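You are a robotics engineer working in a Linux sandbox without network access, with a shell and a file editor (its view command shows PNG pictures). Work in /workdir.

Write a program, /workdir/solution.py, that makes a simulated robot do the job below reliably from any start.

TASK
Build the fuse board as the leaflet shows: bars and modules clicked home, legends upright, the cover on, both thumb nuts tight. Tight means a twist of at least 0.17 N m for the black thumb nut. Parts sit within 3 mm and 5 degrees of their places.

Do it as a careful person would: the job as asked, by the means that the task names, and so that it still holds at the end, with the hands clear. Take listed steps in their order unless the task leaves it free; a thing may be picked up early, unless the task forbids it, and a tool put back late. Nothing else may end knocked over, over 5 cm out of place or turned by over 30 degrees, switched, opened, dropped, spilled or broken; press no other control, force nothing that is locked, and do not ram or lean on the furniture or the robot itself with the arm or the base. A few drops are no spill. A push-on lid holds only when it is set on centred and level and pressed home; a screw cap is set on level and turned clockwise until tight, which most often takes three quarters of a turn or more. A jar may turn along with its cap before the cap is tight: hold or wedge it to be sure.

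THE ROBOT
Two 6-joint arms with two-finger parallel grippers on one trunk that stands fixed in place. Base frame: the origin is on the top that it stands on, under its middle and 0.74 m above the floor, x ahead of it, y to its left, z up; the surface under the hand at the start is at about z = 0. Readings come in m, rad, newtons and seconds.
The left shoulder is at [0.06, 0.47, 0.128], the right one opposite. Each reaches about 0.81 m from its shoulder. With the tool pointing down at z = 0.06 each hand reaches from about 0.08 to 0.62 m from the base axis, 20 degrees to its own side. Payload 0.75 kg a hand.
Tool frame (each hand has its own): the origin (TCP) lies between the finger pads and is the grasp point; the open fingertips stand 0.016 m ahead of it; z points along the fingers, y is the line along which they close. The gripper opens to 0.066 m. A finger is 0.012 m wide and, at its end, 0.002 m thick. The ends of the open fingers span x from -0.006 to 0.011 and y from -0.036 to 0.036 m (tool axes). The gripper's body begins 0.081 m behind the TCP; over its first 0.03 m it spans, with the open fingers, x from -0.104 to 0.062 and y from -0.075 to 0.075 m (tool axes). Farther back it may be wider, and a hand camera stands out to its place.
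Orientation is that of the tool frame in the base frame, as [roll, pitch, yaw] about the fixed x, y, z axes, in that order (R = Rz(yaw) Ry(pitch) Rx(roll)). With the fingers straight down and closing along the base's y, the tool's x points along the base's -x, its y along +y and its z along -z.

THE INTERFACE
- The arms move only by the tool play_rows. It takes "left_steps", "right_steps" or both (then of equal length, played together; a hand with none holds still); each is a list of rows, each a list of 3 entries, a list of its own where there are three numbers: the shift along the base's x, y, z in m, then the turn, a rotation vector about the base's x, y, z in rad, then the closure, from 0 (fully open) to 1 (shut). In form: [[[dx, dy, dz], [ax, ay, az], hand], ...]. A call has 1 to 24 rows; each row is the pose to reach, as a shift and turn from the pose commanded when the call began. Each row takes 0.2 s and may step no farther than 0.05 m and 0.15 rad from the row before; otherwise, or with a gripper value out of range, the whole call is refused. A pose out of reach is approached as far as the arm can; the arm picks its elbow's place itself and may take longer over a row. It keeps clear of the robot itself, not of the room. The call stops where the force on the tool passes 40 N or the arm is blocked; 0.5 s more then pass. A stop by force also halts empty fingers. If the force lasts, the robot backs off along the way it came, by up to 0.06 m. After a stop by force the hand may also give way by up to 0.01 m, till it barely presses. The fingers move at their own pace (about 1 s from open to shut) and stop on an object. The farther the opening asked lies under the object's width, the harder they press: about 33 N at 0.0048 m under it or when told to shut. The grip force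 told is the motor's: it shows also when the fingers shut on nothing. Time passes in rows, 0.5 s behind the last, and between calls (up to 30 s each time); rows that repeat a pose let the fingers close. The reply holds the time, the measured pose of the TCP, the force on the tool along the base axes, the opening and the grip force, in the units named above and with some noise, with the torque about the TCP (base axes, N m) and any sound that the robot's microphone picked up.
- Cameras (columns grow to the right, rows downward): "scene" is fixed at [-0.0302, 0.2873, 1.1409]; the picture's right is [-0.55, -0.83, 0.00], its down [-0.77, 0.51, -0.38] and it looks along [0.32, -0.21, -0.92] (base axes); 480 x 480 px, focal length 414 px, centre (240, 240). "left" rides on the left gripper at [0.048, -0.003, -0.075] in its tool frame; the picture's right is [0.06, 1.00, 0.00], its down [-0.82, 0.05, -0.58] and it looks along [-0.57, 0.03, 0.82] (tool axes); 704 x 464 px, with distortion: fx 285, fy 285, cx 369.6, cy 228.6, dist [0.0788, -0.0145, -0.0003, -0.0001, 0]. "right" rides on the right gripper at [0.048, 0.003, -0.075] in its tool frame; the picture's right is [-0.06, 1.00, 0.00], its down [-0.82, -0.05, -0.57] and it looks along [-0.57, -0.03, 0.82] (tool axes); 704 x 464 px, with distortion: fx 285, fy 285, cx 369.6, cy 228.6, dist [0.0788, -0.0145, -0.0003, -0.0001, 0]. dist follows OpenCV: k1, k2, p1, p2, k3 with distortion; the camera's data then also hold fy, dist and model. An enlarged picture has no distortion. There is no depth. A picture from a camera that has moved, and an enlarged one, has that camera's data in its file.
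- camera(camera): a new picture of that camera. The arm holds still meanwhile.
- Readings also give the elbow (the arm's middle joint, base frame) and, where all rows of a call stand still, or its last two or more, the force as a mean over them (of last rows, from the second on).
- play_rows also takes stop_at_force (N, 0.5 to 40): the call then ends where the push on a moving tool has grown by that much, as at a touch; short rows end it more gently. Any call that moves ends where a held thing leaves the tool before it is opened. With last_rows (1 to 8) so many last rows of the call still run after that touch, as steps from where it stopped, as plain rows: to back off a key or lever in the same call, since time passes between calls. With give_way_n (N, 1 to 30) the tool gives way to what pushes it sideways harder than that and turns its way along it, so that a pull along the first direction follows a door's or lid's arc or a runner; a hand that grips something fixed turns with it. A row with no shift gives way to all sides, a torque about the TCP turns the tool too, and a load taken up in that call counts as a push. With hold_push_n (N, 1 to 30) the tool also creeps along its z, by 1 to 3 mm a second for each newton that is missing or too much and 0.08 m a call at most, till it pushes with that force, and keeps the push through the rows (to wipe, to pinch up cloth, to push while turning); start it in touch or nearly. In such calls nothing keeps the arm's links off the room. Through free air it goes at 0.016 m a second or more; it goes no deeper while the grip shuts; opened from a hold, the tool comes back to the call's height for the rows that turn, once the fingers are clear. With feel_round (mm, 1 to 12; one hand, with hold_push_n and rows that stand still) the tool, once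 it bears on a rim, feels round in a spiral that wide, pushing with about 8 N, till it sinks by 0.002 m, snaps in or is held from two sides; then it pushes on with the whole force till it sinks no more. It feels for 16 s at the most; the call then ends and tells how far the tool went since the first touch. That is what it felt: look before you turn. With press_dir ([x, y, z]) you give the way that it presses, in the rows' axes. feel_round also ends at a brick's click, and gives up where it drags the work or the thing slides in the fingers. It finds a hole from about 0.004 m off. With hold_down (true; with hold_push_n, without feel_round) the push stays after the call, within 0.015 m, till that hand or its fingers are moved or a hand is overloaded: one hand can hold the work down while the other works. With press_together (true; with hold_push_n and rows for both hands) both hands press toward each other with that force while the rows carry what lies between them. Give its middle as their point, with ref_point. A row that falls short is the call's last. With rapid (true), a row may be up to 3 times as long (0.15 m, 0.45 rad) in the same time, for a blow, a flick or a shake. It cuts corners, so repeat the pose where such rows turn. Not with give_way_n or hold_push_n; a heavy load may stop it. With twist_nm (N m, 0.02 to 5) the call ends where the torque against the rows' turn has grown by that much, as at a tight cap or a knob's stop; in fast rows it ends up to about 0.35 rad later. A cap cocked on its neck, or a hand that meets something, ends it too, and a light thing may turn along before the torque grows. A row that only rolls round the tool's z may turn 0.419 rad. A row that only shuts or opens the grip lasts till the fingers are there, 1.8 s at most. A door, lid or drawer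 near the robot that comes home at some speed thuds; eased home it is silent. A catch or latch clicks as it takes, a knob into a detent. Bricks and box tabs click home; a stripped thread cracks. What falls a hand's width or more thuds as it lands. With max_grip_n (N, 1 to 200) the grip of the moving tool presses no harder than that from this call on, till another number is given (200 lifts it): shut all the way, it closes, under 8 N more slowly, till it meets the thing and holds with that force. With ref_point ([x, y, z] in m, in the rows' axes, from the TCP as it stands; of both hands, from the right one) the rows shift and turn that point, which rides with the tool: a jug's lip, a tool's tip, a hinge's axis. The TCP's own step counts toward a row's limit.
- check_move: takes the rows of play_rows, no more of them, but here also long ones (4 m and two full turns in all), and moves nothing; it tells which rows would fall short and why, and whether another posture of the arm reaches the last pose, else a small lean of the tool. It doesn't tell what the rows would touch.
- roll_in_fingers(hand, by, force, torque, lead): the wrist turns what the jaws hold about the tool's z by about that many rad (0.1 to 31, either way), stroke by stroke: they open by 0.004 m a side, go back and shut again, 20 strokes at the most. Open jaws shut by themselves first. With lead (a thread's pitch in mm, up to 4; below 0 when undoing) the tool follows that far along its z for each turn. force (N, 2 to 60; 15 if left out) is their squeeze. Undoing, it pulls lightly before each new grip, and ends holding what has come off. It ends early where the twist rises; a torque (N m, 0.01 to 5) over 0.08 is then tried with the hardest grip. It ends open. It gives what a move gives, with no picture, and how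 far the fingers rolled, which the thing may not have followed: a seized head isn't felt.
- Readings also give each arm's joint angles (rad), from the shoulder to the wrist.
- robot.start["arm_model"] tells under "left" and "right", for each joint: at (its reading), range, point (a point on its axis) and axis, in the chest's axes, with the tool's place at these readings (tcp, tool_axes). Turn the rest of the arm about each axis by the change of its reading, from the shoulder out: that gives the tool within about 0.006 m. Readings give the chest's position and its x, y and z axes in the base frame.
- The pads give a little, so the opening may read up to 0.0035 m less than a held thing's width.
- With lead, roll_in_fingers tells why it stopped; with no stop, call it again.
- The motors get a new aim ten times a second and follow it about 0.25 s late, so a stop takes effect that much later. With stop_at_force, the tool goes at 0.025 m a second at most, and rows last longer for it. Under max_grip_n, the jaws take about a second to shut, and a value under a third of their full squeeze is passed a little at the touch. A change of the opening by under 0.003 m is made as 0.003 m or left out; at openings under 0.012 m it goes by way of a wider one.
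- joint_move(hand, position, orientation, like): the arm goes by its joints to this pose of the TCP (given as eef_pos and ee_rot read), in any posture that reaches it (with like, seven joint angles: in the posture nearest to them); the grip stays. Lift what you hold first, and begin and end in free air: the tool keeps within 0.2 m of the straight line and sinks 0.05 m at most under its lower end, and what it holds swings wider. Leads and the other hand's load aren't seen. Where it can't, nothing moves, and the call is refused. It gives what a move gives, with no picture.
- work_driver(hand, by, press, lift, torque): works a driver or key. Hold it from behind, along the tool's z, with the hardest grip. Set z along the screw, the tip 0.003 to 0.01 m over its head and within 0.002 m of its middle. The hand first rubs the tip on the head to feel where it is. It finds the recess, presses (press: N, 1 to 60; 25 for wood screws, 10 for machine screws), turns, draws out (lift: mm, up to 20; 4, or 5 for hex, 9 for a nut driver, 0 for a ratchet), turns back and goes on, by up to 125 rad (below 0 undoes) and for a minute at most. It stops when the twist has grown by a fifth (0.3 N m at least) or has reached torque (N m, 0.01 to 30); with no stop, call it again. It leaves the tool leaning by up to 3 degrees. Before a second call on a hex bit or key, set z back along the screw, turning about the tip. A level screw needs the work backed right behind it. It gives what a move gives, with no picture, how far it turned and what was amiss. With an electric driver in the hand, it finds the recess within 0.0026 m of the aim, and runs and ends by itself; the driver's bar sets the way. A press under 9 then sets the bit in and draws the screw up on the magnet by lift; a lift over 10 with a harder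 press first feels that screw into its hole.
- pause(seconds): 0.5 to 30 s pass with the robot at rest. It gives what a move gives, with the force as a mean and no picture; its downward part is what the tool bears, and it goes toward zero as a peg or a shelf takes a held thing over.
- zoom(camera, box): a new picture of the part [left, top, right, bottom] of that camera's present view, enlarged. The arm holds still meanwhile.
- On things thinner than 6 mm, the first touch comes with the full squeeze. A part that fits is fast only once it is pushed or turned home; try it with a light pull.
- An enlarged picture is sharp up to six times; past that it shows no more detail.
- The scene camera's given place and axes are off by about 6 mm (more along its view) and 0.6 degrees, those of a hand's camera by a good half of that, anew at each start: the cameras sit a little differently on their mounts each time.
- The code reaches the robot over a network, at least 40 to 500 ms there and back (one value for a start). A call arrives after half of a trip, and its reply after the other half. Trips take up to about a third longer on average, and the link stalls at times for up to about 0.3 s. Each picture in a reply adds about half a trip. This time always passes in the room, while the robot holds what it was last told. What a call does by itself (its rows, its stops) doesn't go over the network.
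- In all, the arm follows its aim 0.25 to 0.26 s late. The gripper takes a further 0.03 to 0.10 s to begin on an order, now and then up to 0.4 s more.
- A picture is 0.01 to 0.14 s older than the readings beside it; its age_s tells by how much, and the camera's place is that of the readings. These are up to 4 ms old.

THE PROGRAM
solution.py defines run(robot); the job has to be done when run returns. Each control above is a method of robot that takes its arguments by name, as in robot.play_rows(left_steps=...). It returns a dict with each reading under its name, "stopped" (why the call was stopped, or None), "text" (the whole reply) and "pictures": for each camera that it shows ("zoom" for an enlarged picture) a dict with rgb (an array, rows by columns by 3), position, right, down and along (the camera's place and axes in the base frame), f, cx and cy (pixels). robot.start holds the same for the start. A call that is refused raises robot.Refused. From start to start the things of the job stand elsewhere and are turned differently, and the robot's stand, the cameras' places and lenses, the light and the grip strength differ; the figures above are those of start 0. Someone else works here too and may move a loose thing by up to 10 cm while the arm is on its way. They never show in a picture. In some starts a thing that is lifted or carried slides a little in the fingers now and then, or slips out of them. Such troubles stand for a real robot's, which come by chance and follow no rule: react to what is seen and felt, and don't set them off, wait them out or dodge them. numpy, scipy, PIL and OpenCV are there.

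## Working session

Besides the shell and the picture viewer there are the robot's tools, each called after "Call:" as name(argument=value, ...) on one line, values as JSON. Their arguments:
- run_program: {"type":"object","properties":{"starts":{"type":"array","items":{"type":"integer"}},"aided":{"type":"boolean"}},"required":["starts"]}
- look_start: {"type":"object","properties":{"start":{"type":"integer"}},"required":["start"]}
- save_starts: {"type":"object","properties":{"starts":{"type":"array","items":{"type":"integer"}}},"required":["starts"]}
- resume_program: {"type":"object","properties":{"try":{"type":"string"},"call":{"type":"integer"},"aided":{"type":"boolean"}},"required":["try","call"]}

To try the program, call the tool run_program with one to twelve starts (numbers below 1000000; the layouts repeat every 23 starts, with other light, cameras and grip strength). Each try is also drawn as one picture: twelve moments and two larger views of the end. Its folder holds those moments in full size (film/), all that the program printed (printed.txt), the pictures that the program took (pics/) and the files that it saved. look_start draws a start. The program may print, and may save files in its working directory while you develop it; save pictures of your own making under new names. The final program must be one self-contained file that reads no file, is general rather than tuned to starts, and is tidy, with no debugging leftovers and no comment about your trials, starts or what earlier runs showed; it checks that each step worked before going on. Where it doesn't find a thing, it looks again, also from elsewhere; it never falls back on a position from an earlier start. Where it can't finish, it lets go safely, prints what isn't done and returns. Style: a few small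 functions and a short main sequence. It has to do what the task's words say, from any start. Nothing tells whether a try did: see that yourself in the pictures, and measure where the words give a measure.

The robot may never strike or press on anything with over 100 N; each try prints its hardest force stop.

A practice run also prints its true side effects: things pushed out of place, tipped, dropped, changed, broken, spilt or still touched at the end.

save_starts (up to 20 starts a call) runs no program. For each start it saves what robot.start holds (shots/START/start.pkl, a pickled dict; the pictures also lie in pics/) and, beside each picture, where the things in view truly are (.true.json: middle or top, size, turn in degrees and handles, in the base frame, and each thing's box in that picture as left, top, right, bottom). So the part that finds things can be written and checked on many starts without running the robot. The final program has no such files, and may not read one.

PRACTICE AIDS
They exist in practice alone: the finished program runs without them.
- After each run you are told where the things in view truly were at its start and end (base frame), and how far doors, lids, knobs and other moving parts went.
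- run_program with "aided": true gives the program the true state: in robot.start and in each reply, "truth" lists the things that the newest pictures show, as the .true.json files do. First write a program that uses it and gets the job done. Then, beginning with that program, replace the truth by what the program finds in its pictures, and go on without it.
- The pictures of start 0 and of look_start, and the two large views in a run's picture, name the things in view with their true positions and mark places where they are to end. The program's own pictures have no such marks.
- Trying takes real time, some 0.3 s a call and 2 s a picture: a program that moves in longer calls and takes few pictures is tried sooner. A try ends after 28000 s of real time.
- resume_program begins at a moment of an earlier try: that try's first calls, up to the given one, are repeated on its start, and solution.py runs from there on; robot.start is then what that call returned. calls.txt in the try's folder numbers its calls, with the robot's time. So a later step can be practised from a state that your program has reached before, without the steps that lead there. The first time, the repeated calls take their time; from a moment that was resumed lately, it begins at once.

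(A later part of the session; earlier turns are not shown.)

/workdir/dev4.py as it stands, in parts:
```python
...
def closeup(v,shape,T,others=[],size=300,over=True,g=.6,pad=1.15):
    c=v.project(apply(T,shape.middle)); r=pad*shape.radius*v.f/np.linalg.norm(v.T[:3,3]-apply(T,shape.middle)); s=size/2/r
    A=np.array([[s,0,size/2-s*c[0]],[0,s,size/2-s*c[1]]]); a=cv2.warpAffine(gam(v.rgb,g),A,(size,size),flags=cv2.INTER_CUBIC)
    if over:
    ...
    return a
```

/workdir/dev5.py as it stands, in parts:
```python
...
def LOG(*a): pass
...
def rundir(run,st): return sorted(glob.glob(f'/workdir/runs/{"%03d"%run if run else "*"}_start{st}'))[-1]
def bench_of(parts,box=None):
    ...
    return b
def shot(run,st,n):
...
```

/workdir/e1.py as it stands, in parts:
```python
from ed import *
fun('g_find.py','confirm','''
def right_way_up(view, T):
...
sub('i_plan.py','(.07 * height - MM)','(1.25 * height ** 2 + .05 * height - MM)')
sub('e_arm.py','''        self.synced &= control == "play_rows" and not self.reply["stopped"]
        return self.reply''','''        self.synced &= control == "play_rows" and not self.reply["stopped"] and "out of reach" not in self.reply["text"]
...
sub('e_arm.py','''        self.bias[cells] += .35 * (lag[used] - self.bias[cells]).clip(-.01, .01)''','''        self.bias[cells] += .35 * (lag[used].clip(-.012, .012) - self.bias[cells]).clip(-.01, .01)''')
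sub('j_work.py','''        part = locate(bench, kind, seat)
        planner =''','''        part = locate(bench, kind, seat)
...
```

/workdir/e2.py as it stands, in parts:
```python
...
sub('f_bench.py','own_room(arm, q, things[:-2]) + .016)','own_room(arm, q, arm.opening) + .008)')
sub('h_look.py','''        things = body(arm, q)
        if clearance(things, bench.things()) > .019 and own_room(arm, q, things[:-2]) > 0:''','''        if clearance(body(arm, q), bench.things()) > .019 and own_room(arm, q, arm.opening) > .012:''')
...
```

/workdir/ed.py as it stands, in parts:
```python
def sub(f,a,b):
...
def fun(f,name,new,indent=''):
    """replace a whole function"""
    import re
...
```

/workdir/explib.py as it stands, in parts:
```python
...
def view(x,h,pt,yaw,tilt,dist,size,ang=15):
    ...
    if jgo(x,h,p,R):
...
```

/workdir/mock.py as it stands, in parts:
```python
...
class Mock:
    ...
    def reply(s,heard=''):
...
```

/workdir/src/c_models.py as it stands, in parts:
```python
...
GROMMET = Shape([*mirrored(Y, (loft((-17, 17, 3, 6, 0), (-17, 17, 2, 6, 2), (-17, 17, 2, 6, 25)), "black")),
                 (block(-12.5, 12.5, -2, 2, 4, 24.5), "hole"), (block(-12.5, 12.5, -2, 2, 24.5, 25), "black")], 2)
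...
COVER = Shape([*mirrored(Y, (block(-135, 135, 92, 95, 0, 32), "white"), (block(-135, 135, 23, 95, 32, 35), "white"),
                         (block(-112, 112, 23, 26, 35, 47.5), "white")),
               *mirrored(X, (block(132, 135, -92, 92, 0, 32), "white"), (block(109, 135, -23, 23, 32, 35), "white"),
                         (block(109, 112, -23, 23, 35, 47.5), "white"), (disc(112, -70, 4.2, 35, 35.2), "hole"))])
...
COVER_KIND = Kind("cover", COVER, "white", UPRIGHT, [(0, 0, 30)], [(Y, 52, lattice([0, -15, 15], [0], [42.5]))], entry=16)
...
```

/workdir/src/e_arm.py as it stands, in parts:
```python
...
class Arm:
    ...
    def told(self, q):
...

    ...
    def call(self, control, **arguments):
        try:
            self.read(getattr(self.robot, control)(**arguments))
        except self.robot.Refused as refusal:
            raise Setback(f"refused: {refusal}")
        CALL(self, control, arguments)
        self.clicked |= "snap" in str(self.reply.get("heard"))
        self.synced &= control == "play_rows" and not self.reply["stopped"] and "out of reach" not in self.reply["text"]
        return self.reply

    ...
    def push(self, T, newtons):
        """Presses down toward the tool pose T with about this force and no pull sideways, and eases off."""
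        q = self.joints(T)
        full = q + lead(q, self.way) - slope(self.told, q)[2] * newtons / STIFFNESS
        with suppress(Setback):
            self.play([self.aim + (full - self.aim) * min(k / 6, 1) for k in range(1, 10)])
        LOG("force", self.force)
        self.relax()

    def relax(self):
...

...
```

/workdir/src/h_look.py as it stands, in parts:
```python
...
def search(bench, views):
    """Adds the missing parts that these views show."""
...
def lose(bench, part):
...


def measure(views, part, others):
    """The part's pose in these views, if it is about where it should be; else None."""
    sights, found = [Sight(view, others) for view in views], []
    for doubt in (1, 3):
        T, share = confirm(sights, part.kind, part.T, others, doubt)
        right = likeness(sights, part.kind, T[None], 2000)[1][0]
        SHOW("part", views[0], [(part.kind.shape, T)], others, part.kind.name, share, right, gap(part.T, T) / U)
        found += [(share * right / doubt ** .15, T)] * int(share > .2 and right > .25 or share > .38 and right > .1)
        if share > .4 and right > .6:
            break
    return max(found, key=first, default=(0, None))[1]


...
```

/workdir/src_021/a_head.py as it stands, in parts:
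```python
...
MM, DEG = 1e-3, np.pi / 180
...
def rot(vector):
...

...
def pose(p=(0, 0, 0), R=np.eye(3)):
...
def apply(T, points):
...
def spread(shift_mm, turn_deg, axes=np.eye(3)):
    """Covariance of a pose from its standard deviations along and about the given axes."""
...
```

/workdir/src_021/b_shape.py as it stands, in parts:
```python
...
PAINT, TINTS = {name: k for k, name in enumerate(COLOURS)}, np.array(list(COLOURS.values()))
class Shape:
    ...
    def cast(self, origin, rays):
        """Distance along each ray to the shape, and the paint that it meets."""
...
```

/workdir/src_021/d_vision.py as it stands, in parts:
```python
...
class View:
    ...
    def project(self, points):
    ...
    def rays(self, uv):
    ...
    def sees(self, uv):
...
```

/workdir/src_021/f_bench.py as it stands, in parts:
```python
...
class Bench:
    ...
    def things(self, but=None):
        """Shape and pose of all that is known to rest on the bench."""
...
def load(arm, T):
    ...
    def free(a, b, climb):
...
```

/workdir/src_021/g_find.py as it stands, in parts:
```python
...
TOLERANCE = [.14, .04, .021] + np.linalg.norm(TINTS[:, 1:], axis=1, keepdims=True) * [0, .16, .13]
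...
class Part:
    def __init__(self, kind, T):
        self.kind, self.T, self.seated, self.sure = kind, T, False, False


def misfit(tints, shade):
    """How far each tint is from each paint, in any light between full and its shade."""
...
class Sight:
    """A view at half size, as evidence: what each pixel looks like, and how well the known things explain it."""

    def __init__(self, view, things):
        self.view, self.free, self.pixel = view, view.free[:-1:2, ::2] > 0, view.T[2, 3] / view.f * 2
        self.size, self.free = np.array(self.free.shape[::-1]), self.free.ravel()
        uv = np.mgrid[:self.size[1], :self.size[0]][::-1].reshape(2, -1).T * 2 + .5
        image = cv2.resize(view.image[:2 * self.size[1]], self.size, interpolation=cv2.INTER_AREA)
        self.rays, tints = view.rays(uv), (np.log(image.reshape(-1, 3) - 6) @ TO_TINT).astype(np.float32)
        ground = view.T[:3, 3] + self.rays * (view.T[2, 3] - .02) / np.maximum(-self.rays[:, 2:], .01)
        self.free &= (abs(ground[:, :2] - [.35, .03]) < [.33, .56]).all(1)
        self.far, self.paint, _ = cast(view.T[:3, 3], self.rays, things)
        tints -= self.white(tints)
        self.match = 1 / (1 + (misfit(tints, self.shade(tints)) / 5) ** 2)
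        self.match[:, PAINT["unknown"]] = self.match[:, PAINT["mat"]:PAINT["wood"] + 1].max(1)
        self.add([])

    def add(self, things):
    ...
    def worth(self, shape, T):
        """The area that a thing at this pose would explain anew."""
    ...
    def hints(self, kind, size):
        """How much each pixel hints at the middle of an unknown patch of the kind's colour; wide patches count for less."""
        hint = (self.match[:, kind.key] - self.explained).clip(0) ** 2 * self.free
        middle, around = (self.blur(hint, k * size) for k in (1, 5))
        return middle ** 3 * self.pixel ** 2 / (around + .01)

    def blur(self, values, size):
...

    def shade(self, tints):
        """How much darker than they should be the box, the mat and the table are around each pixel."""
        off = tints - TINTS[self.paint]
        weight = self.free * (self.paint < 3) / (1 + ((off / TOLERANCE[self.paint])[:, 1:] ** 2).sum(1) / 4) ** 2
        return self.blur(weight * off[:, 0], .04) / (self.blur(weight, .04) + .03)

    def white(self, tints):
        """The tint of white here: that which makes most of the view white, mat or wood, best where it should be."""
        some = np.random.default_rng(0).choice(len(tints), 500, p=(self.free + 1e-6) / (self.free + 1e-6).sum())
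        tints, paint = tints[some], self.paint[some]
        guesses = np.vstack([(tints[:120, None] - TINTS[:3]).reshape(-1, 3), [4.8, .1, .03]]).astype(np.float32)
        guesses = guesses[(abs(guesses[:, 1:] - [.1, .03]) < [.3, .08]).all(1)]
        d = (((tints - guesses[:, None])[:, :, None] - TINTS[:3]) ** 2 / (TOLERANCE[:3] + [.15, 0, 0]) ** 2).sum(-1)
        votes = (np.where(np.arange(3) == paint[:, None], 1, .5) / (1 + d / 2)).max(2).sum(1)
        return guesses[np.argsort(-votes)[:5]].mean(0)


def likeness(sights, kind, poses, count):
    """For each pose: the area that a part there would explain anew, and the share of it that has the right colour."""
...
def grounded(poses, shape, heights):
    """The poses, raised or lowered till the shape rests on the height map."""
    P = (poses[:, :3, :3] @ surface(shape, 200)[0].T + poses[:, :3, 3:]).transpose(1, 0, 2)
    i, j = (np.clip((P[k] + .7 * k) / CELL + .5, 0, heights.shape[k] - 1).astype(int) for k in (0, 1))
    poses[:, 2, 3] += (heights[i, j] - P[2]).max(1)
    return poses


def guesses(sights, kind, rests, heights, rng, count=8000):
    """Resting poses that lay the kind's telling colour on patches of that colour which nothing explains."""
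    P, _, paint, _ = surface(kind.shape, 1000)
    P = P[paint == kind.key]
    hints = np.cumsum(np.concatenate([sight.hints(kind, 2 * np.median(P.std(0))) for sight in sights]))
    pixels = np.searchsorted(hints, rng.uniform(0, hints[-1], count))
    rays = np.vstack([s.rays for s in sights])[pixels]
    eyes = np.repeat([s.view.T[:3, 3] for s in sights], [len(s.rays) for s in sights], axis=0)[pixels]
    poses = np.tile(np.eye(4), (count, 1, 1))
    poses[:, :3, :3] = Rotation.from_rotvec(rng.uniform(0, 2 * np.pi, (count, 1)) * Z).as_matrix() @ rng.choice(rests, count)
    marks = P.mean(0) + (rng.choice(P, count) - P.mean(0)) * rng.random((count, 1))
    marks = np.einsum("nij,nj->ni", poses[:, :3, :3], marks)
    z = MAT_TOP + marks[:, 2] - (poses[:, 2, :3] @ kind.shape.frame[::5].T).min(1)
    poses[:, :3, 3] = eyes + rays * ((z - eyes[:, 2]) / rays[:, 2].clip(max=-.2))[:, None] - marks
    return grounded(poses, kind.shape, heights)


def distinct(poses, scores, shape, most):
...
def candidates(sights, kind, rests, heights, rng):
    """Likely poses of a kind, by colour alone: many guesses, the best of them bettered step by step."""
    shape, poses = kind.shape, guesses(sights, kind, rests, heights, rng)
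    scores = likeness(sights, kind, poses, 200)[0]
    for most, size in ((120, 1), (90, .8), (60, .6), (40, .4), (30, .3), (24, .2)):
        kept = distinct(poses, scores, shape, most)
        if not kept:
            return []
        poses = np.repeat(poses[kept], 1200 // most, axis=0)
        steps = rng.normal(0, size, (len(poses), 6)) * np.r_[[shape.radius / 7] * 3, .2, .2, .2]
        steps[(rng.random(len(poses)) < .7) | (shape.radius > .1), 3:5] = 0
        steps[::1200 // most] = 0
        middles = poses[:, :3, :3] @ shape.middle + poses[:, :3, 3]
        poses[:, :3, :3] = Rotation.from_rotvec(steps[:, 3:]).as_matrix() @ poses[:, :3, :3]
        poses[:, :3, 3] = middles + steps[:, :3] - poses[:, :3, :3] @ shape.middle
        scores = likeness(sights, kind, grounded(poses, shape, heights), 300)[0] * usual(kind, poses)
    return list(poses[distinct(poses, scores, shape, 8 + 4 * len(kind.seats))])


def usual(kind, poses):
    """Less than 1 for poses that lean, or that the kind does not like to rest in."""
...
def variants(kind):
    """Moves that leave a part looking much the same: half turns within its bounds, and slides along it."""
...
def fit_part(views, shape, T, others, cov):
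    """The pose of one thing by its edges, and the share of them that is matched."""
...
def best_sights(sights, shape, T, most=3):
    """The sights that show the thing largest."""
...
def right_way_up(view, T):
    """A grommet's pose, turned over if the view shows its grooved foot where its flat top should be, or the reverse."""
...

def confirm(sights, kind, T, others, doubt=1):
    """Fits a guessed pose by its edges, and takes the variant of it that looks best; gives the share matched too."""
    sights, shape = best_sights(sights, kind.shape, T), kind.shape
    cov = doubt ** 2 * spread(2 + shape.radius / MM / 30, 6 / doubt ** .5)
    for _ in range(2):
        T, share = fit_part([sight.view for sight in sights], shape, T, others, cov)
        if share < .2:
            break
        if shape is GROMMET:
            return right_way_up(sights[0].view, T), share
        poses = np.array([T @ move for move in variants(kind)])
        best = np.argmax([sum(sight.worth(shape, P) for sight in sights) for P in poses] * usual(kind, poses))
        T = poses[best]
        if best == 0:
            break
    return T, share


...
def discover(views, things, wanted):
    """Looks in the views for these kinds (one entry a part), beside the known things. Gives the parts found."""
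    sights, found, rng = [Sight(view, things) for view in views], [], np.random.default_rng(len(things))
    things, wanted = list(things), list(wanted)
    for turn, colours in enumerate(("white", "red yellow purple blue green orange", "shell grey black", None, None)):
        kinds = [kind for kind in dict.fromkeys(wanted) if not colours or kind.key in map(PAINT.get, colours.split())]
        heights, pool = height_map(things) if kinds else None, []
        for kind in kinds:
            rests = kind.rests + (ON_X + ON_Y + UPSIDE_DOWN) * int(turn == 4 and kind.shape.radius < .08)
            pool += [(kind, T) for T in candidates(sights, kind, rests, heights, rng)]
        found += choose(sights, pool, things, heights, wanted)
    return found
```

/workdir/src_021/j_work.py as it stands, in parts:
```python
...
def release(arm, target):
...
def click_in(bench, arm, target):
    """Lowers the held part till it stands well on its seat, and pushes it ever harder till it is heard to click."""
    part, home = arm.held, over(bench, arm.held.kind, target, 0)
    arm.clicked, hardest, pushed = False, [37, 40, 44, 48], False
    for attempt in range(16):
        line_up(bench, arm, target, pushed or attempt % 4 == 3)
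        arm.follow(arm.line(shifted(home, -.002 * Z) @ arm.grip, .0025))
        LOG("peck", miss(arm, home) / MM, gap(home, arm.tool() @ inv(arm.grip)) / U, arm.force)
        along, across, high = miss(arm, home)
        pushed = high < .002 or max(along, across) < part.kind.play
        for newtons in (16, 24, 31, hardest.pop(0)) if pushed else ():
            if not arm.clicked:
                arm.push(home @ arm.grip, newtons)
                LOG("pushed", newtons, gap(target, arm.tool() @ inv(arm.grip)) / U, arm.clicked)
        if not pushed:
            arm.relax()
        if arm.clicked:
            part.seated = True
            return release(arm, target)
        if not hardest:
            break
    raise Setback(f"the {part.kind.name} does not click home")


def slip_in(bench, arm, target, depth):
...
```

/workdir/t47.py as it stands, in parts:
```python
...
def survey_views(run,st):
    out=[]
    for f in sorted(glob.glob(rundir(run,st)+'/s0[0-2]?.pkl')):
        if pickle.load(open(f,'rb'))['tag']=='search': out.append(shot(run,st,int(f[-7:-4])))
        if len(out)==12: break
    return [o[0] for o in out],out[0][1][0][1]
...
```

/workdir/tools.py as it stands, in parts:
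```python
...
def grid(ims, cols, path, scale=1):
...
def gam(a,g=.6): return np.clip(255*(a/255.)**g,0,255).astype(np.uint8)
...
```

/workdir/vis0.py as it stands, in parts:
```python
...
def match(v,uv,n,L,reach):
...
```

```bash
cd /workdir && export OMP_NUM_THREADS=1 && cat > t69.py <<'E'
from dev5 import *
M=pickle.load(open(rundir(21,35)+'/moves.pkl','rb')); b=bench_of([])
for d in M:
    if 'aims' in d and 457<=d['c']<=464:
        a=b.arms[d['side']=='right']; P=lambda q:a.told(q)[:3,3]/MM
        print(d['c'],len(d['aims']),'q0',P(d['q0']),'aim0',P(d['aim0']),'aim',P(d['aims'][-1]),'q',P(d['q']),d['force'],round(d['t0'],1),round(d['t'],1))
# all relaxes after pushes: how far did the tool rise
for st in (30,31,32,33,35,36,37,38,39,40,41):
    M=[d for d in pickle.load(open(rundir(21,st)+'/moves.pkl','rb')) if 'aims' in d]; out=[]
    for p,d in zip(M,M[1:]):
        a=b.arms[d['side']=='right']; P=lambda q:a.told(q)[:3,3]/MM
        if len(p['aims'])==9 and len(d['aims'])==1 and p['force'][2]>33: out.append('%.0f:%.0f'%(p['force'][2],np.linalg.norm(P(d['q'])-P(d['q0']))))
    print(st,' '.join(out[:45]))
E
python t69.py; grep -h "force on the tool passed" runs/021_start33/log.txt | cut -c1-420 | head -3
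```

```text
457 1 q0 [304.04  67.85  92.38] aim0 [300.76  58.04  54.77] aim [305.36  70.96 108.52] q [304.4   68.25  92.49] [-1.3 -2.4 -5.9] 1203.4 1204.6
458 9 q0 [304.4   68.25  92.49] aim0 [305.36  70.96 108.52] aim [299.02  54.11  43.65] q [304.01  67.79  91.2 ] [ 1.6  0.9 39.8] 1204.6 1207.3
459 1 q0 [304.01  67.79  91.2 ] aim0 [299.02  54.11  43.65] aim [305.34  70.92 107.33] q [304.01  67.79  91.2 ] [-0.2 -1.9  1.8] 1207.3 1208.5
460 9 q0 [304.01  67.79  91.2 ] aim0 [305.34  70.92 107.33] aim [296.63  48.76  29.58] q [303.23  67.14  88.04] [-0.1 -1.8 39.2] 1208.5 1211.1
461 1 q0 [303.23  67.14  88.04] aim0 [296.63  48.76  29.58] aim [304.58  70.33 104.13] q [305.46  80.51 113.23] [ -6.6 -10.  -21.2] 1211.1 1212.8
462 1 q0 [305.46  80.51 113.23] aim0 [304.58  70.33 104.13] aim [306.51  83.15 129.98] q [320.26  99.57 168.24] [-1.  -3.6 -3.9] 1212.8 1213.8
463 1 q0 [320.26  99.57 168.24] aim0 [306.51  83.15 129.98] aim [306.51  83.15 129.98] q [313.93 104.24 172.39] [ 0.6  1.4 -2.7] 1213.8 1215.0
464 5 q0 [313.93 104.24 172.39] aim0 [306.51  83.15 129.98] aim [309.82  85.91 223.58] q [321.58 112.37 271.12] [ 6.  10.8  3.6] 1215.0 1217.1
30 34:1
31 
32 38:1 40:1 34:1 39:1 35:0 38:1 39:0 34:0 40:0 34:1 34:1 36:0 34:0 34:0 34:0 41:1 37:0 38:1 34:0 34:0 35:1 34:1 38:1 34:0 34:1 38:1 34:0 37:1 34:0 37:0 34:0 39:0 36:0 38:1 34:0 37:2 37:1 35:1
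33 34:1 37:1 37:1 33:6 35:1 34:1 39:1 33:1 36:1 36:1 37:1 36:0 38:1 36:1 36:1 36:1 38:1 33:1 35:1 38:1 34:1 34:1 38:1 36:0
35 40:0 39:29
36 37:1 34:0 37:0
37 33:1
38 35:0 36:1 36:1
39 34:1 34:2 34:1 39:2 39:2 38:1 39:1 34:1 35:1 35:0 34:0
40 
41 
 2104 c1053 REPLY play_rows stopped in row 8 (right hand): the force on the tool passed its limit at 46 N (the readings are from after the stop); the commanded pose is now the measured one  
 2281 c1152 REPLY play_rows stopped in row 9 (right hand): the force on the tool passed its limit at 40 N (the readings are from after the stop); the commanded pose is now the measured one  
 2302 c1164 REPLY play_rows stopped in row 8 (right hand): the force on the tool passed its limit at 41 N (the readings are from after the stop); the commanded pose is now the measured one  
```

```bash
cd /workdir && export OMP_NUM_THREADS=1 && python - <<'E'
from ed import *
sub('e_arm.py','''        self.clicked |= "snap" in str(self.reply.get("heard"))
''','''        heard = str(self.reply.get("heard"))
        self.clicked = (self.clicked or "snap" in heard) and "pop" not in heard
''')
sub('e_arm.py','''        LOG("force", self.force)
        self.relax()''','''        LOG("force", self.force)
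        self.synced &= np.linalg.norm(self.force) < 32
        self.relax()''')
sub('j_work.py','''            part.seated = True
            return release(arm, target)
''','''            part.seated = True
            release(arm, target)
            if arm.clicked:
                return
            lose(bench, part)
            break
''')
E
cat > t70.py <<'E'
from dev5 import *
out=[]
for st,n in ((31,13),(31,18),(32,13),(32,18)):
    v,th,ot=shot(21,st,n); b=bench_of([],th[0][1]); s=Sight(v,b.things()+[t for t in th if t[0] is COVER])
    f=lambda a:cv2.resize(np.uint8(255*a.reshape(s.size[::-1]+0 if a.ndim==1 else (*s.size[::-1],3)).clip(0,1)),None,fx=1.4,fy=1.4,interpolation=cv2.INTER_NEAREST)
    h=s.hints(KN['grommet'],.016)
    out+=[cv2.resize(gam(v.rgb,.7),None,fx=.7,fy=.7),f(np.c_[s.match[:,PAINT['black']],s.explained,~s.free*.5]),f(np.repeat((h/h.max())[:,None]**.5,3,1))]
    print(st,n,h.sum())
grid(out,3,'v/a.png',1)
E
python t70.py
```

```text
31 13 0.004330182546804012
31 18 0.007809263077386037
32 13 0.007947936840129422
32 18 0.006776341106057326
```

View /workdir/v/a.png

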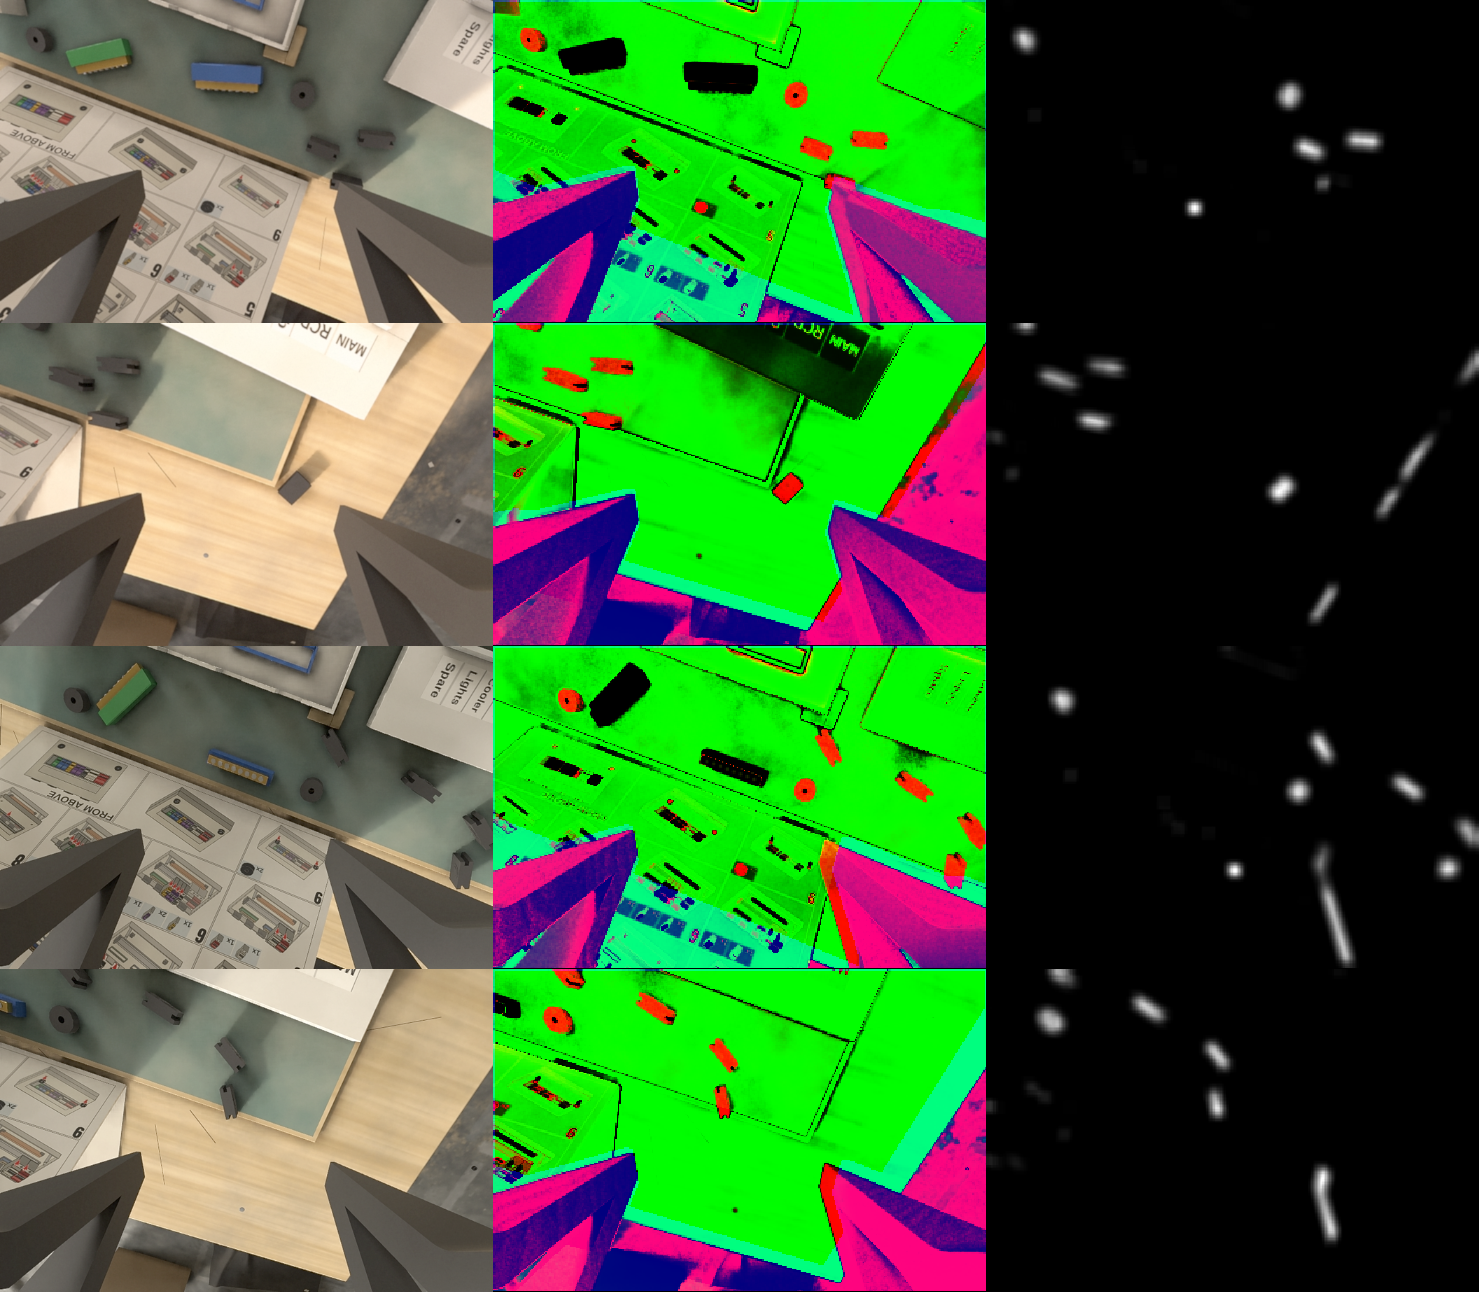

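```bash
cd /workdir && export OMP_NUM_THREADS=1 && cat > t71.py <<'E'
from dev5 import *
import dev5,resource
def survey_views(run,st):
    out=[]
    for f in sorted(glob.glob(rundir(run,st)+'/s0[0-2]?.pkl')):
        if pickle.load(open(f,'rb'))['tag']=='search': out.append(shot(run,st,int(f[-7:-4])))
        if len(out)==12: break
    return [o[0] for o in out],out[0][1][0][1]
def FOUND(name,T,share,gain,right):
    k=KN.get(name.replace('=> ',''))
    if k.name in sys.argv[2:]: print(name,(apply(T,k.shape.middle)/MM).round(),T[2,:3].round(1),'%.2f %.0f %.2f'%(share,gain*1e6,right))
dev5.FOUND=FOUND
if __name__=='__main__':
    run,st=map(int,sys.argv[1].split(':')); views,box=survey_views(run,st); b=bench_of([],box)
    print('MB',resource.getrusage(0).ru_maxrss/1e3)
    c0=dev5.candidates
    def cand(sights,kind,*a):
        r=c0(sights,kind,*a)
        if kind.name in sys.argv[2:]:
            g,ri=likeness(sights,kind,np.array(r),2000); print(kind.name,' '.join('(%.0f %.0f %.0f|%.1f %.0f %.2f)'%(*apply(T,kind.shape.middle)/MM,T[2,2],x*1e6,y) for T,x,y in zip(r,g,ri)))
        return r
    dev5.candidates=cand
    search(b,views); print('MB',resource.getrusage(0).ru_maxrss/1e3)
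E
python t71.py 21:31 grommet & python t71.py 21:32 "thumb nut" grommet > v/o32.txt; wait; cat v/o32.txt
```

```text
MB 171.564
grommet (449 243 21|1.0 299 0.83) (510 461 6|0.0 294 0.70) (415 606 6|0.0 220 0.80) (645 601 6|0.0 266 0.89) (669 602 7|0.0 258 0.83) (482 602 8|-0.1 259 0.93) (441 602 6|0.0 212 0.86) (348 603 6|0.0 178 0.69) (639 595 12|1.0 273 0.91) (507 460 13|1.0 273 0.80) (415 601 12|0.3 303 0.90) (490 601 7|-0.1 218 0.88) (439 603 6|0.0 216 0.88) (669 597 13|1.0 257 0.93) (636 601 6|0.0 263 0.84) (419 598 13|1.0 271 0.96) (388 604 7|-0.0 146 0.64) (450 243 22|1.0 214 0.75) (343 602 6|0.0 152 0.66) (482 597 13|1.0 261 0.91) (505 238 22|1.0 164 0.66) (615 595 13|1.0 141 0.89) (677 600 8|-0.1 218 0.87) (510 460 6|0.0 209 0.65)
grommet [449. 242.  23.] [-0.  0.  1.] 0.37 299 0.83
grommet [510. 462.   5.] [ 0.1  1.  -0. ] 0.60 294 0.70
=> grommet [510. 462.   5.] [ 0.1  1.  -0. ] 0.60 298 0.70
grommet [640. 593.  12.] [ 0. -0.  1.] 0.15 273 0.91
grommet [645. 600.   5.] [0. 1. 0.] 0.13 266 0.89
grommet [416. 595.  11.] [ 0.  -0.1  1. ] 0.11 271 0.96
grommet [636. 598.   4.] [-0.  1.  0.] 0.21 263 0.84
grommet [416. 596.  10.] [0.1 0.9 0.5] 0.32 303 0.90
grommet [668. 598.   4.] [-0.1  1.   0. ] 0.14 258 0.83
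grommet [483. 598.   6.] [-0.   1.  -0.1] 0.15 259 0.93
grommet [669. 594.  12.] [-0.   0.2  1. ] 0.15 257 0.93
grommet [481. 594.  12.] [0.1 0.2 1. ] 0.20 261 0.91
grommet [415. 603.   4.] [0. 1. 0.] 0.11 220 0.80
grommet [440. 602.   5.] [-0.  1.  0.] 0.13 216 0.88
grommet [440. 600.   5.] [-0.  1.  0.] 0.16 212 0.86
grommet [490. 599.   6.] [-0.1  1.  -0.1] 0.19 218 0.88
grommet [677. 598.   7.] [-0.1  1.  -0.1] 0.13 218 0.87
grommet [450. 242.  22.] [-0.  -0.2  1. ] 0.25 214 0.75
grommet [346. 599.   5.] [0. 1. 0.] 0.17 178 0.69
grommet [342. 601.   7.] [-0.  1.  0.] 0.10 152 0.66
grommet [504. 237.  23.] [ 0. -0.  1.] 0.54 164 0.66
grommet [385. 600.   4.] [ 0.1  1.  -0.1] 0.09 146 0.64
grommet [615. 594.  12.] [ 0. -0.  1.] 0.20 141 0.89
=> grommet [504. 237.  23.] [ 0. -0.  1.] 0.54 148 0.61
=> grommet [449. 242.  23.] [-0.  0.  1.] 0.37 315 0.84
=> grommet [416. 596.  10.] [0.1 0.9 0.5] 0.32 145 0.64
MB 539.26
MB 172.02
grommet (610 589 6|0.0 440 0.92) (583 578 6|0.0 404 0.91) (616 594 6|0.0 398 0.92) (562 569 6|0.0 335 0.91) (541 560 6|0.0 327 0.90) (590 580 12|1.0 378 0.97) (610 593 13|1.0 417 0.95) (561 573 6|0.0 315 0.89) (428 192 21|1.0 236 0.75) (433 285 21|1.0 241 0.77) (629 601 7|-0.0 305 0.88) (589 582 6|0.0 392 0.94) (541 559 13|1.0 317 0.98) (453 364 21|1.0 237 0.81) (609 590 13|1.0 401 0.98) (561 571 6|0.0 307 0.90) (499 376 23|1.0 184 0.76) (589 583 6|0.0 373 0.90) (540 559 7|-0.1 286 0.85) (610 591 6|0.0 412 0.91) (561 571 13|1.0 298 0.95) (635 603 11|-0.1 148 0.78) (583 577 12|1.0 358 0.95) (541 562 14|0.9 308 0.94)
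thumb nut (619 591 8|1.0 321 0.95) (599 583 8|1.0 305 0.95) (618 590 8|1.0 323 0.95) (599 582 8|1.0 308 0.95) (565 568 8|1.0 249 0.93) (541 557 8|1.0 247 0.91) (619 591 8|1.0 320 0.94) (567 568 8|1.0 249 0.91) (537 555 8|1.0 233 0.90) (596 579 8|1.0 288 0.90) (617 590 8|1.0 321 0.95) (429 190 17|1.0 151 0.69) (566 567 8|1.0 247 0.91) (593 579 8|1.0 291 0.93) (542 557 8|1.0 246 0.90) (435 287 17|1.0 147 0.69)
grommet [611. 586.   6.] [ 0.   1.  -0.1] 0.21 440 0.92
grommet [611. 589.   6.] [-0.  1. -0.] 0.43 412 0.91
grommet [585. 574.   6.] [-0.   1.   0.1] 0.26 404 0.91
grommet [614. 596.   6.] [-0.  1.  0.] 0.10 398 0.92
grommet [611. 589.  13.] [0.1 0.  1. ] 0.16 401 0.98
grommet [589. 581.   6.] [-0.  1. -0.] 0.12 392 0.94
grommet [612. 589.  13.] [0.  0.1 1. ] 0.37 417 0.95
grommet [591. 578.  12.] [ 0. -0.  1.] 0.08 378 0.97
grommet [589. 581.   6.] [-0.1  1.  -0. ] 0.24 373 0.90
grommet [584. 576.  13.] [ 0. -0.  1.] 0.10 358 0.95
grommet [564. 565.   5.] [-0.   1.  -0.1] 0.37 335 0.91
grommet [541. 559.   6.] [-0.  1. -0.] 0.11 327 0.90
thumb nut [619. 588.   8.] [-0.  0.  1.] 0.12 323 0.95
thumb nut [618. 588.   8.] [-0.  0.  1.] 0.13 321 0.95
thumb nut [620. 589.   8.] [-0. -0.  1.] 0.12 321 0.95
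thumb nut [620. 589.   8.] [0. 0. 1.] 0.13 320 0.94
grommet [561. 570.   5.] [0. 1. 0.] 0.10 315 0.89
thumb nut [599. 580.   7.] [-0.  -0.1  1. ] 0.08 308 0.95
grommet [562. 569.   6.] [-0.1  1.  -0. ] 0.34 307 0.90
thumb nut [599. 580.   7.] [-0.1  0.   1. ] 0.09 305 0.95
grommet [542. 556.  13.] [-0.   0.1  1. ] 0.08 317 0.98
grommet [631. 599.   7.] [ 0.1  1.  -0. ] 0.43 305 0.88
thumb nut [594. 577.   8.] [ 0.  -0.1  1. ] 0.12 291 0.93
thumb nut [596. 578.   7.] [-0.1  0.   1. ] 0.11 288 0.90
grommet [563. 568.  13.] [0.1 0.1 1. ] 0.44 298 0.95
grommet [540. 560.   8.] [ 0.   1.  -0.1] 0.06 286 0.85
grommet [539. 558.  12.] [0.1 0.3 0.9] 0.32 308 0.94
thumb nut [568. 566.   8.] [0.1 0.  1. ] 0.17 249 0.91
thumb nut [567. 565.   8.] [-0.  -0.1  1. ] 0.17 249 0.93
thumb nut [567. 565.   8.] [ 0.  -0.1  1. ] 0.14 247 0.91
thumb nut [540. 554.   7.] [ 0.1 -0.   1. ] 0.13 247 0.91
thumb nut [543. 555.   8.] [-0.   0.1  1. ] 0.12 246 0.90
grommet [434. 287.  21.] [-0.  0.  1.] 0.50 241 0.77
grommet [452. 364.  21.] [-0.  0.  1.] 0.42 237 0.81
grommet [426. 192.  22.] [ 0.  -0.1  1. ] 0.46 236 0.75
thumb nut [537. 553.   8.] [ 0.  -0.1  1. ] 0.10 233 0.90
grommet [499. 376.  21.] [-0. -0.  1.] 0.55 184 0.76
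=> grommet [611. 589.   6.] [-0.  1. -0.] 0.43 334 0.84
=> grommet [434. 287.  21.] [-0.  0.  1.] 0.50 246 0.77
=> grommet [499. 376.  21.] [-0. -0.  1.] 0.55 180 0.73
thumb nut [427. 189.  14.] [ 0.  -0.1  1. ] 0.18 151 0.69
=> grommet [563. 568.  13.] [0.1 0.1 1. ] 0.44 262 0.86
thumb nut (535 556 8|1.0 229 0.93) (535 556 8|1.0 228 0.94) (585 575 8|1.0 150 0.88) (429 190 17|1.0 149 0.69) (535 555 8|1.0 227 0.90) (581 569 28|1.0 125 0.90) (480 -104 17|1.0 138 0.71) (584 573 8|1.0 156 0.86) (429 192 17|1.0 145 0.68) (455 363 17|1.0 106 0.68) (537 556 8|1.0 226 0.92) (479 -103 18|1.0 140 0.72) (581 570 29|1.0 122 0.93) (589 577 8|1.0 147 0.89) (631 599 16|1.0 89 0.89) (453 363 18|1.0 117 0.69)
thumb nut [538. 553.   8.] [-0.  -0.1  1. ] 0.15 229 0.93
thumb nut [537. 552.   7.] [ 0.  -0.1  1. ] 0.15 228 0.94
thumb nut [536. 552.   7.] [-0.1 -0.   1. ] 0.14 227 0.90
thumb nut [538. 553.   7.] [-0.1  0.1  1. ] 0.14 226 0.92
thumb nut [584. 573.   8.] [-0.   0.1  1. ] 0.12 156 0.86
thumb nut [585. 574.   8.] [0.  0.1 1. ] 0.12 150 0.88
thumb nut [427. 190.  14.] [ 0. -0.  1.] 0.18 149 0.69
thumb nut [590. 576.   8.] [-0.   0.1  1. ] 0.12 147 0.89
thumb nut [427. 190.  14.] [0.1 0.  1. ] 0.18 145 0.68
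thumb nut [ 478. -103.   17.] [-0.  0.  1.] 0.48 138 0.71
thumb nut [ 478. -104.   17.] [-0.  0.  1.] 0.48 140 0.72
thumb nut [581. 569.  28.] [0. 0. 1.] 0.10 122 0.93
thumb nut [581. 569.  27.] [ 0.1 -0.1  1. ] 0.09 125 0.90
thumb nut [449. 363.  17.] [-0.1  0.2  1. ] 0.16 117 0.69
thumb nut [450. 359.  14.] [0.  0.1 1. ] 0.16 106 0.68
thumb nut [631. 598.  15.] [0. 0. 1.] 0.20 89 0.89
=> thumb nut [ 478. -104.   17.] [-0.  0.  1.] 0.48 54 0.59
=> thumb nut [631. 598.  15.] [0. 0. 1.] 0.20 63 0.82
MB 523.272
```

```bash
cd /workdir && export OMP_NUM_THREADS=1 && python - <<'E'
from ed import *
fun('g_find.py','__init__','XXX',indent='    ') if False else None
sub('g_find.py','''    def __init__(self, view, things):
        self.view, self.free''','''    def __init__(self, view, things, expected=()):
        self.view, self.free''')
sub('g_find.py','''        self.free &= (abs(ground[:, :2] - [.35, .03]) < [.33, .56]).all(1)
        self.far, self.paint, _ = cast(view.T[:3, 3], self.rays, things)
        tints -= self.white(tints)
        self.match = 1 / (1 + (misfit(tints, self.shade(tints)) / 5) ** 2)
        self.match[:, PAINT["unknown"]] = self.match[:, PAINT["mat"]:PAINT["wood"] + 1].max(1)
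        self.add([])
''','''        self.on_bench = self.free & (abs(ground[:, :2] - [.34, .03]) < [.3, .54]).all(1)
        self.far, self.paint, _ = cast(view.T[:3, 3], self.rays, things)
        far, paint, _ = cast(view.T[:3, 3], self.rays, expected)
        paint = np.where(far < self.far, paint, self.paint)
        tints -= self.white(tints, paint)
        self.match = 1 / (1 + (misfit(tints, self.shade(tints, paint)) / 5) ** 2)
        self.match[(image.min(2) > 225).ravel() & (image.max(2) > 262).ravel(), PAINT["white"]] = 1
        self.match[:, PAINT["unknown"]] = self.match[:, PAINT["mat"]:PAINT["wood"] + 1].max(1)
        self.add([])

    def hide_floor(self):
        """Leaves out the wide dark areas, which lie beyond the table's edge."""
        dark = (self.match[:, PAINT["black"]] - self.explained).clip(0) * self.free
        self.free = self.free & (self.blur(dark, .14) < .24 * self.blur(1. * self.free, .14))
''')
sub('g_find.py','''        return middle ** 3 * self.pixel ** 2 / (around + .01)''','''        return self.on_bench * middle ** 3 * self.pixel ** 2 / (around + .01)''')
sub('g_find.py','''    def shade(self, tints):''','''    def shade(self, tints, paint):''')
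sub('g_find.py','''        off = tints - TINTS[self.paint]
        weight = self.free * (self.paint < 3) / (1 + ((off / TOLERANCE[self.paint])[:, 1:] ** 2).sum(1) / 4) ** 2''','''        off = tints - TINTS[paint]
        weight = self.on_bench * (paint < 3) / (1 + ((off / TOLERANCE[paint])[:, 1:] ** 2).sum(1) / 4) ** 2''')
sub('g_find.py','''    def white(self, tints):''','''    def white(self, tints, paint):''')
sub('g_find.py','''p=(self.free + 1e-6) / (self.free + 1e-6).sum())
        tints, paint = tints[some], self.paint[some]''','''p=(self.on_bench + 1e-6) / (self.on_bench + 1e-6).sum())
        tints, paint = tints[some], paint[some]''')
sub('g_find.py','''    things, wanted = list(things), list(wanted)
''','''    things, wanted = list(things), list(wanted)
    for sight in sights:
        sight.hide_floor()
''')
sub('g_find.py','''    scores = likeness(sights, kind, poses, 200)[0]
''','''    poses = np.vstack([grounded(some, shape, heights) for some in np.split(poses, 8)])
    scores = np.concatenate([likeness(sights, kind, some, 200)[0] for some in np.split(poses, 8)])
''')
sub('g_find.py','def guesses(sights, kind, rests, heights, rng, count=8000):\n    """Resting poses','def guesses(sights, kind, rests, rng, count=8000):\n    """Poses')
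sub('g_find.py','guesses(sights, kind, rests, heights, rng)\n','guesses(sights, kind, rests, rng)\n')
sub('g_find.py','''    return grounded(poses, kind.shape, heights)

''','''    return poses

''')
sub('g_find.py','''    rays = np.vstack([s.rays for s in sights])[pixels]
    eyes = np.repeat([s.view.T[:3, 3] for s in sights], [len(s.rays) for s in sights], axis=0)[pixels]
''','''    eyes, rays = np.array([(sights[k].view.T[:3, 3], sights[k].rays[pixel]) for k, pixel in zip(*pixels)]).transpose(1, 0, 2)
''')
sub('g_find.py','pixels = np.searchsorted(hints, rng.uniform(0, hints[-1], count))','pixels = divmod(np.searchsorted(hints, rng.uniform(0, hints[-1], count)), len(sights[0].rays))')
fun('g_find.py','confirm','''
def confirm(sights, kind, T, others, doubt=1):
    """Fits a guessed pose by its edges, and takes the variant of it that looks best; gives the share matched too."""
    sights, shape = best_sights(sights, kind.shape, T), kind.shape
    views, cov = [sight.view for sight in sights], doubt ** 2 * spread(2 + shape.radius / MM / 30, 6 / doubt ** .5)
    T, share = fit_part(views, shape, T, others, cov)
    if share > .2 and shape is GROMMET:
        return right_way_up(views[0], T), share
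    for _ in range(2 * (share > .2)):
        poses = np.array([T @ move for move in variants(kind)])
        best = np.argmax([max(0, sum(sight.worth(shape, P) for sight in sights)) for P in poses] * usual(kind, poses))
        variant = fit_part(views, shape, poses[best], others, cov) if best else (T, 0)
        if variant[1] < .85 * share:
            break
        T, share = variant
    return T, share
''')
sub('h_look.py','[Sight(view, others) for view in views]','[Sight(view, others, [(part.kind.shape, part.T)]) for view in views]')
E
python t71.py 21:31 grommet "thumb nut" | grep "=>\|MB" & python t71.py 21:32 "thumb nut" grommet | grep "=>\|MB"> v/o32.txt; wait; cat v/o32.txt
cat > t72.py <<'E'
from dev5 import *
import dev5
def SHOW(tag,v,th,ot,*r): print('   ',*[x if isinstance(x,str) else np.round(x,2) for x in r])
dev5.SHOW=SHOW
d=pickle.load(open(rundir(21,39)+'/state.pkl','rb')); T=[T for n,T in d['parts'] if n=='cover'][0]
for n in (157,158,163,168,186,191,193,198):
    v,th,ot=shot(21,39,n); print(n); measure([v],Part(COVER_KIND,T),ot)
E
python t72.py
```

```text
MB 171.248
=> grommet [510. 462.   5.] [0.1 1.  0. ] 0.59 299 0.70
=> thumb nut [434. 155.  17.] [-0. -0.  1.] 0.45 229 0.82
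=> grommet [449. 242.  23.] [-0.  0.  1.] 0.37 318 0.84
=> grommet [504. 237.  23.] [ 0. -0.  1.] 0.54 145 0.60
=> thumb nut [ 477. -155.   18.] [0. 0. 1.] 0.38 171 0.72
=> grommet [476. 196.  24.] [ 0. -0.  1.] 0.52 77 0.59
MB 465.528
MB 172.092
=> grommet [434. 287.  21.] [ 0. -0.  1.] 0.48 256 0.78
=> grommet [499. 376.  21.] [0. 0. 1.] 0.55 181 0.73
=> grommet [452. 364.  20.] [-0.  0.  1.] 0.41 232 0.80
=> grommet [426. 192.  22.] [ 0.  -0.1  1. ] 0.45 203 0.69
=> thumb nut [ 478. -103.   17.] [0. 0. 1.] 0.46 58 0.60
MB 477.856
157
    cover 0.47 0.91 [ 0.44 -2.08 -3.31  0.92  0.38 -0.17]
158
    cover 0.41 0.8 [-0.23 -2.35 -4.14  1.23  1.11  0.2 ]
163
    cover 0.49 0.91 [-0.53 -1.04 -3.79  0.48  0.3  -0.27]
168
    cover 0.48 0.85 [-0.77 -0.39 -4.1   0.62  0.26 -0.24]
186
    cover 0.4 0.9 [-0.34 -4.08 -4.38  1.84  0.55 -0.67]
191
    cover 0.51 0.87 [ 1.56 -0.84 -2.91 -0.19  0.1   0.16]
193
    cover 0.45 0.9 [ 2.12 -0.08 -2.93 -0.55  0.25 -0.32]
198
    cover 0.47 0.92 [ 0.77 -2.2  -3.14  0.49  0.42 -0.18]
```

```bash
cd /workdir && export OMP_NUM_THREADS=1 && cat > t73.py <<'E'
from t71 import *
out=[]
for st,kn,p in ((32,'thumb nut',None),(31,'grommet',(476,196))):
    views,box=survey_views(21,st); b=bench_of([],box); k=KN[kn]
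    d=pickle.load(open(rundir(21,st)+'/state.pkl','rb')); others=b.things()+[(KN[n].shape,T) for n,T in d['parts'] if n not in('grommet','thumb nut')]
    sights=[Sight(v,others) for v in views]
    if p is None:
        v=views[6]; r=v.rays(np.array([[312/.7,145/.7]]))[0]; p=(v.T[:3,3]+r*(.02-v.T[2,3])/r[2])[:2]/MM
    for yaw in range(0,180,10):
        T=pose([p[0]*MM,p[1]*MM,.009],rot(Z*yaw*DEG)); T1,sh=confirm(sights,k,T,others)
        if sh>.4: break
    T=T1; print(T[:3,3]/MM,sh)
    for i,s in enumerate(sights):
        f0=s.free.copy(); g0=likeness([s],k,T[None],2000); s.hide_floor(); g,r=likeness([s],k,T[None],2000)
        if g0[1][0]>0 or s.view.sees(s.view.project(T[None,:3,3]))[0]:
            print(i,np.round(g0[0]*1e6),np.round(g*1e6),r); 
            a=closeup(s.view,k.shape,T,others,200,pad=3); out.append(lab(a,'%d %.0f'%(i,g[0]*1e6)))
grid(out,7,'v/a.png',1)
E
python t73.py
```

```text
[476.08 186.97   8.5 ] 0.5562150331844702
0 [132.] [132.] [0.77]
6 [169.] [169.] [0.86]
7 [148.] [148.] [0.8]
8 [-5.] [-5.] [0.02]
9 [40.] [40.] [0.48]
11 [189.] [189.] [0.85]
[476.58 196.41  11.19] 0.49792407534744004
0 [87.] [87.] [0.69]
6 [185.] [185.] [0.88]
7 [250.] [250.] [0.86]
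8 [-19.] [-19.] [0.04]
9 [66.] [66.] [0.48]
11 [187.] [187.] [0.86]
```

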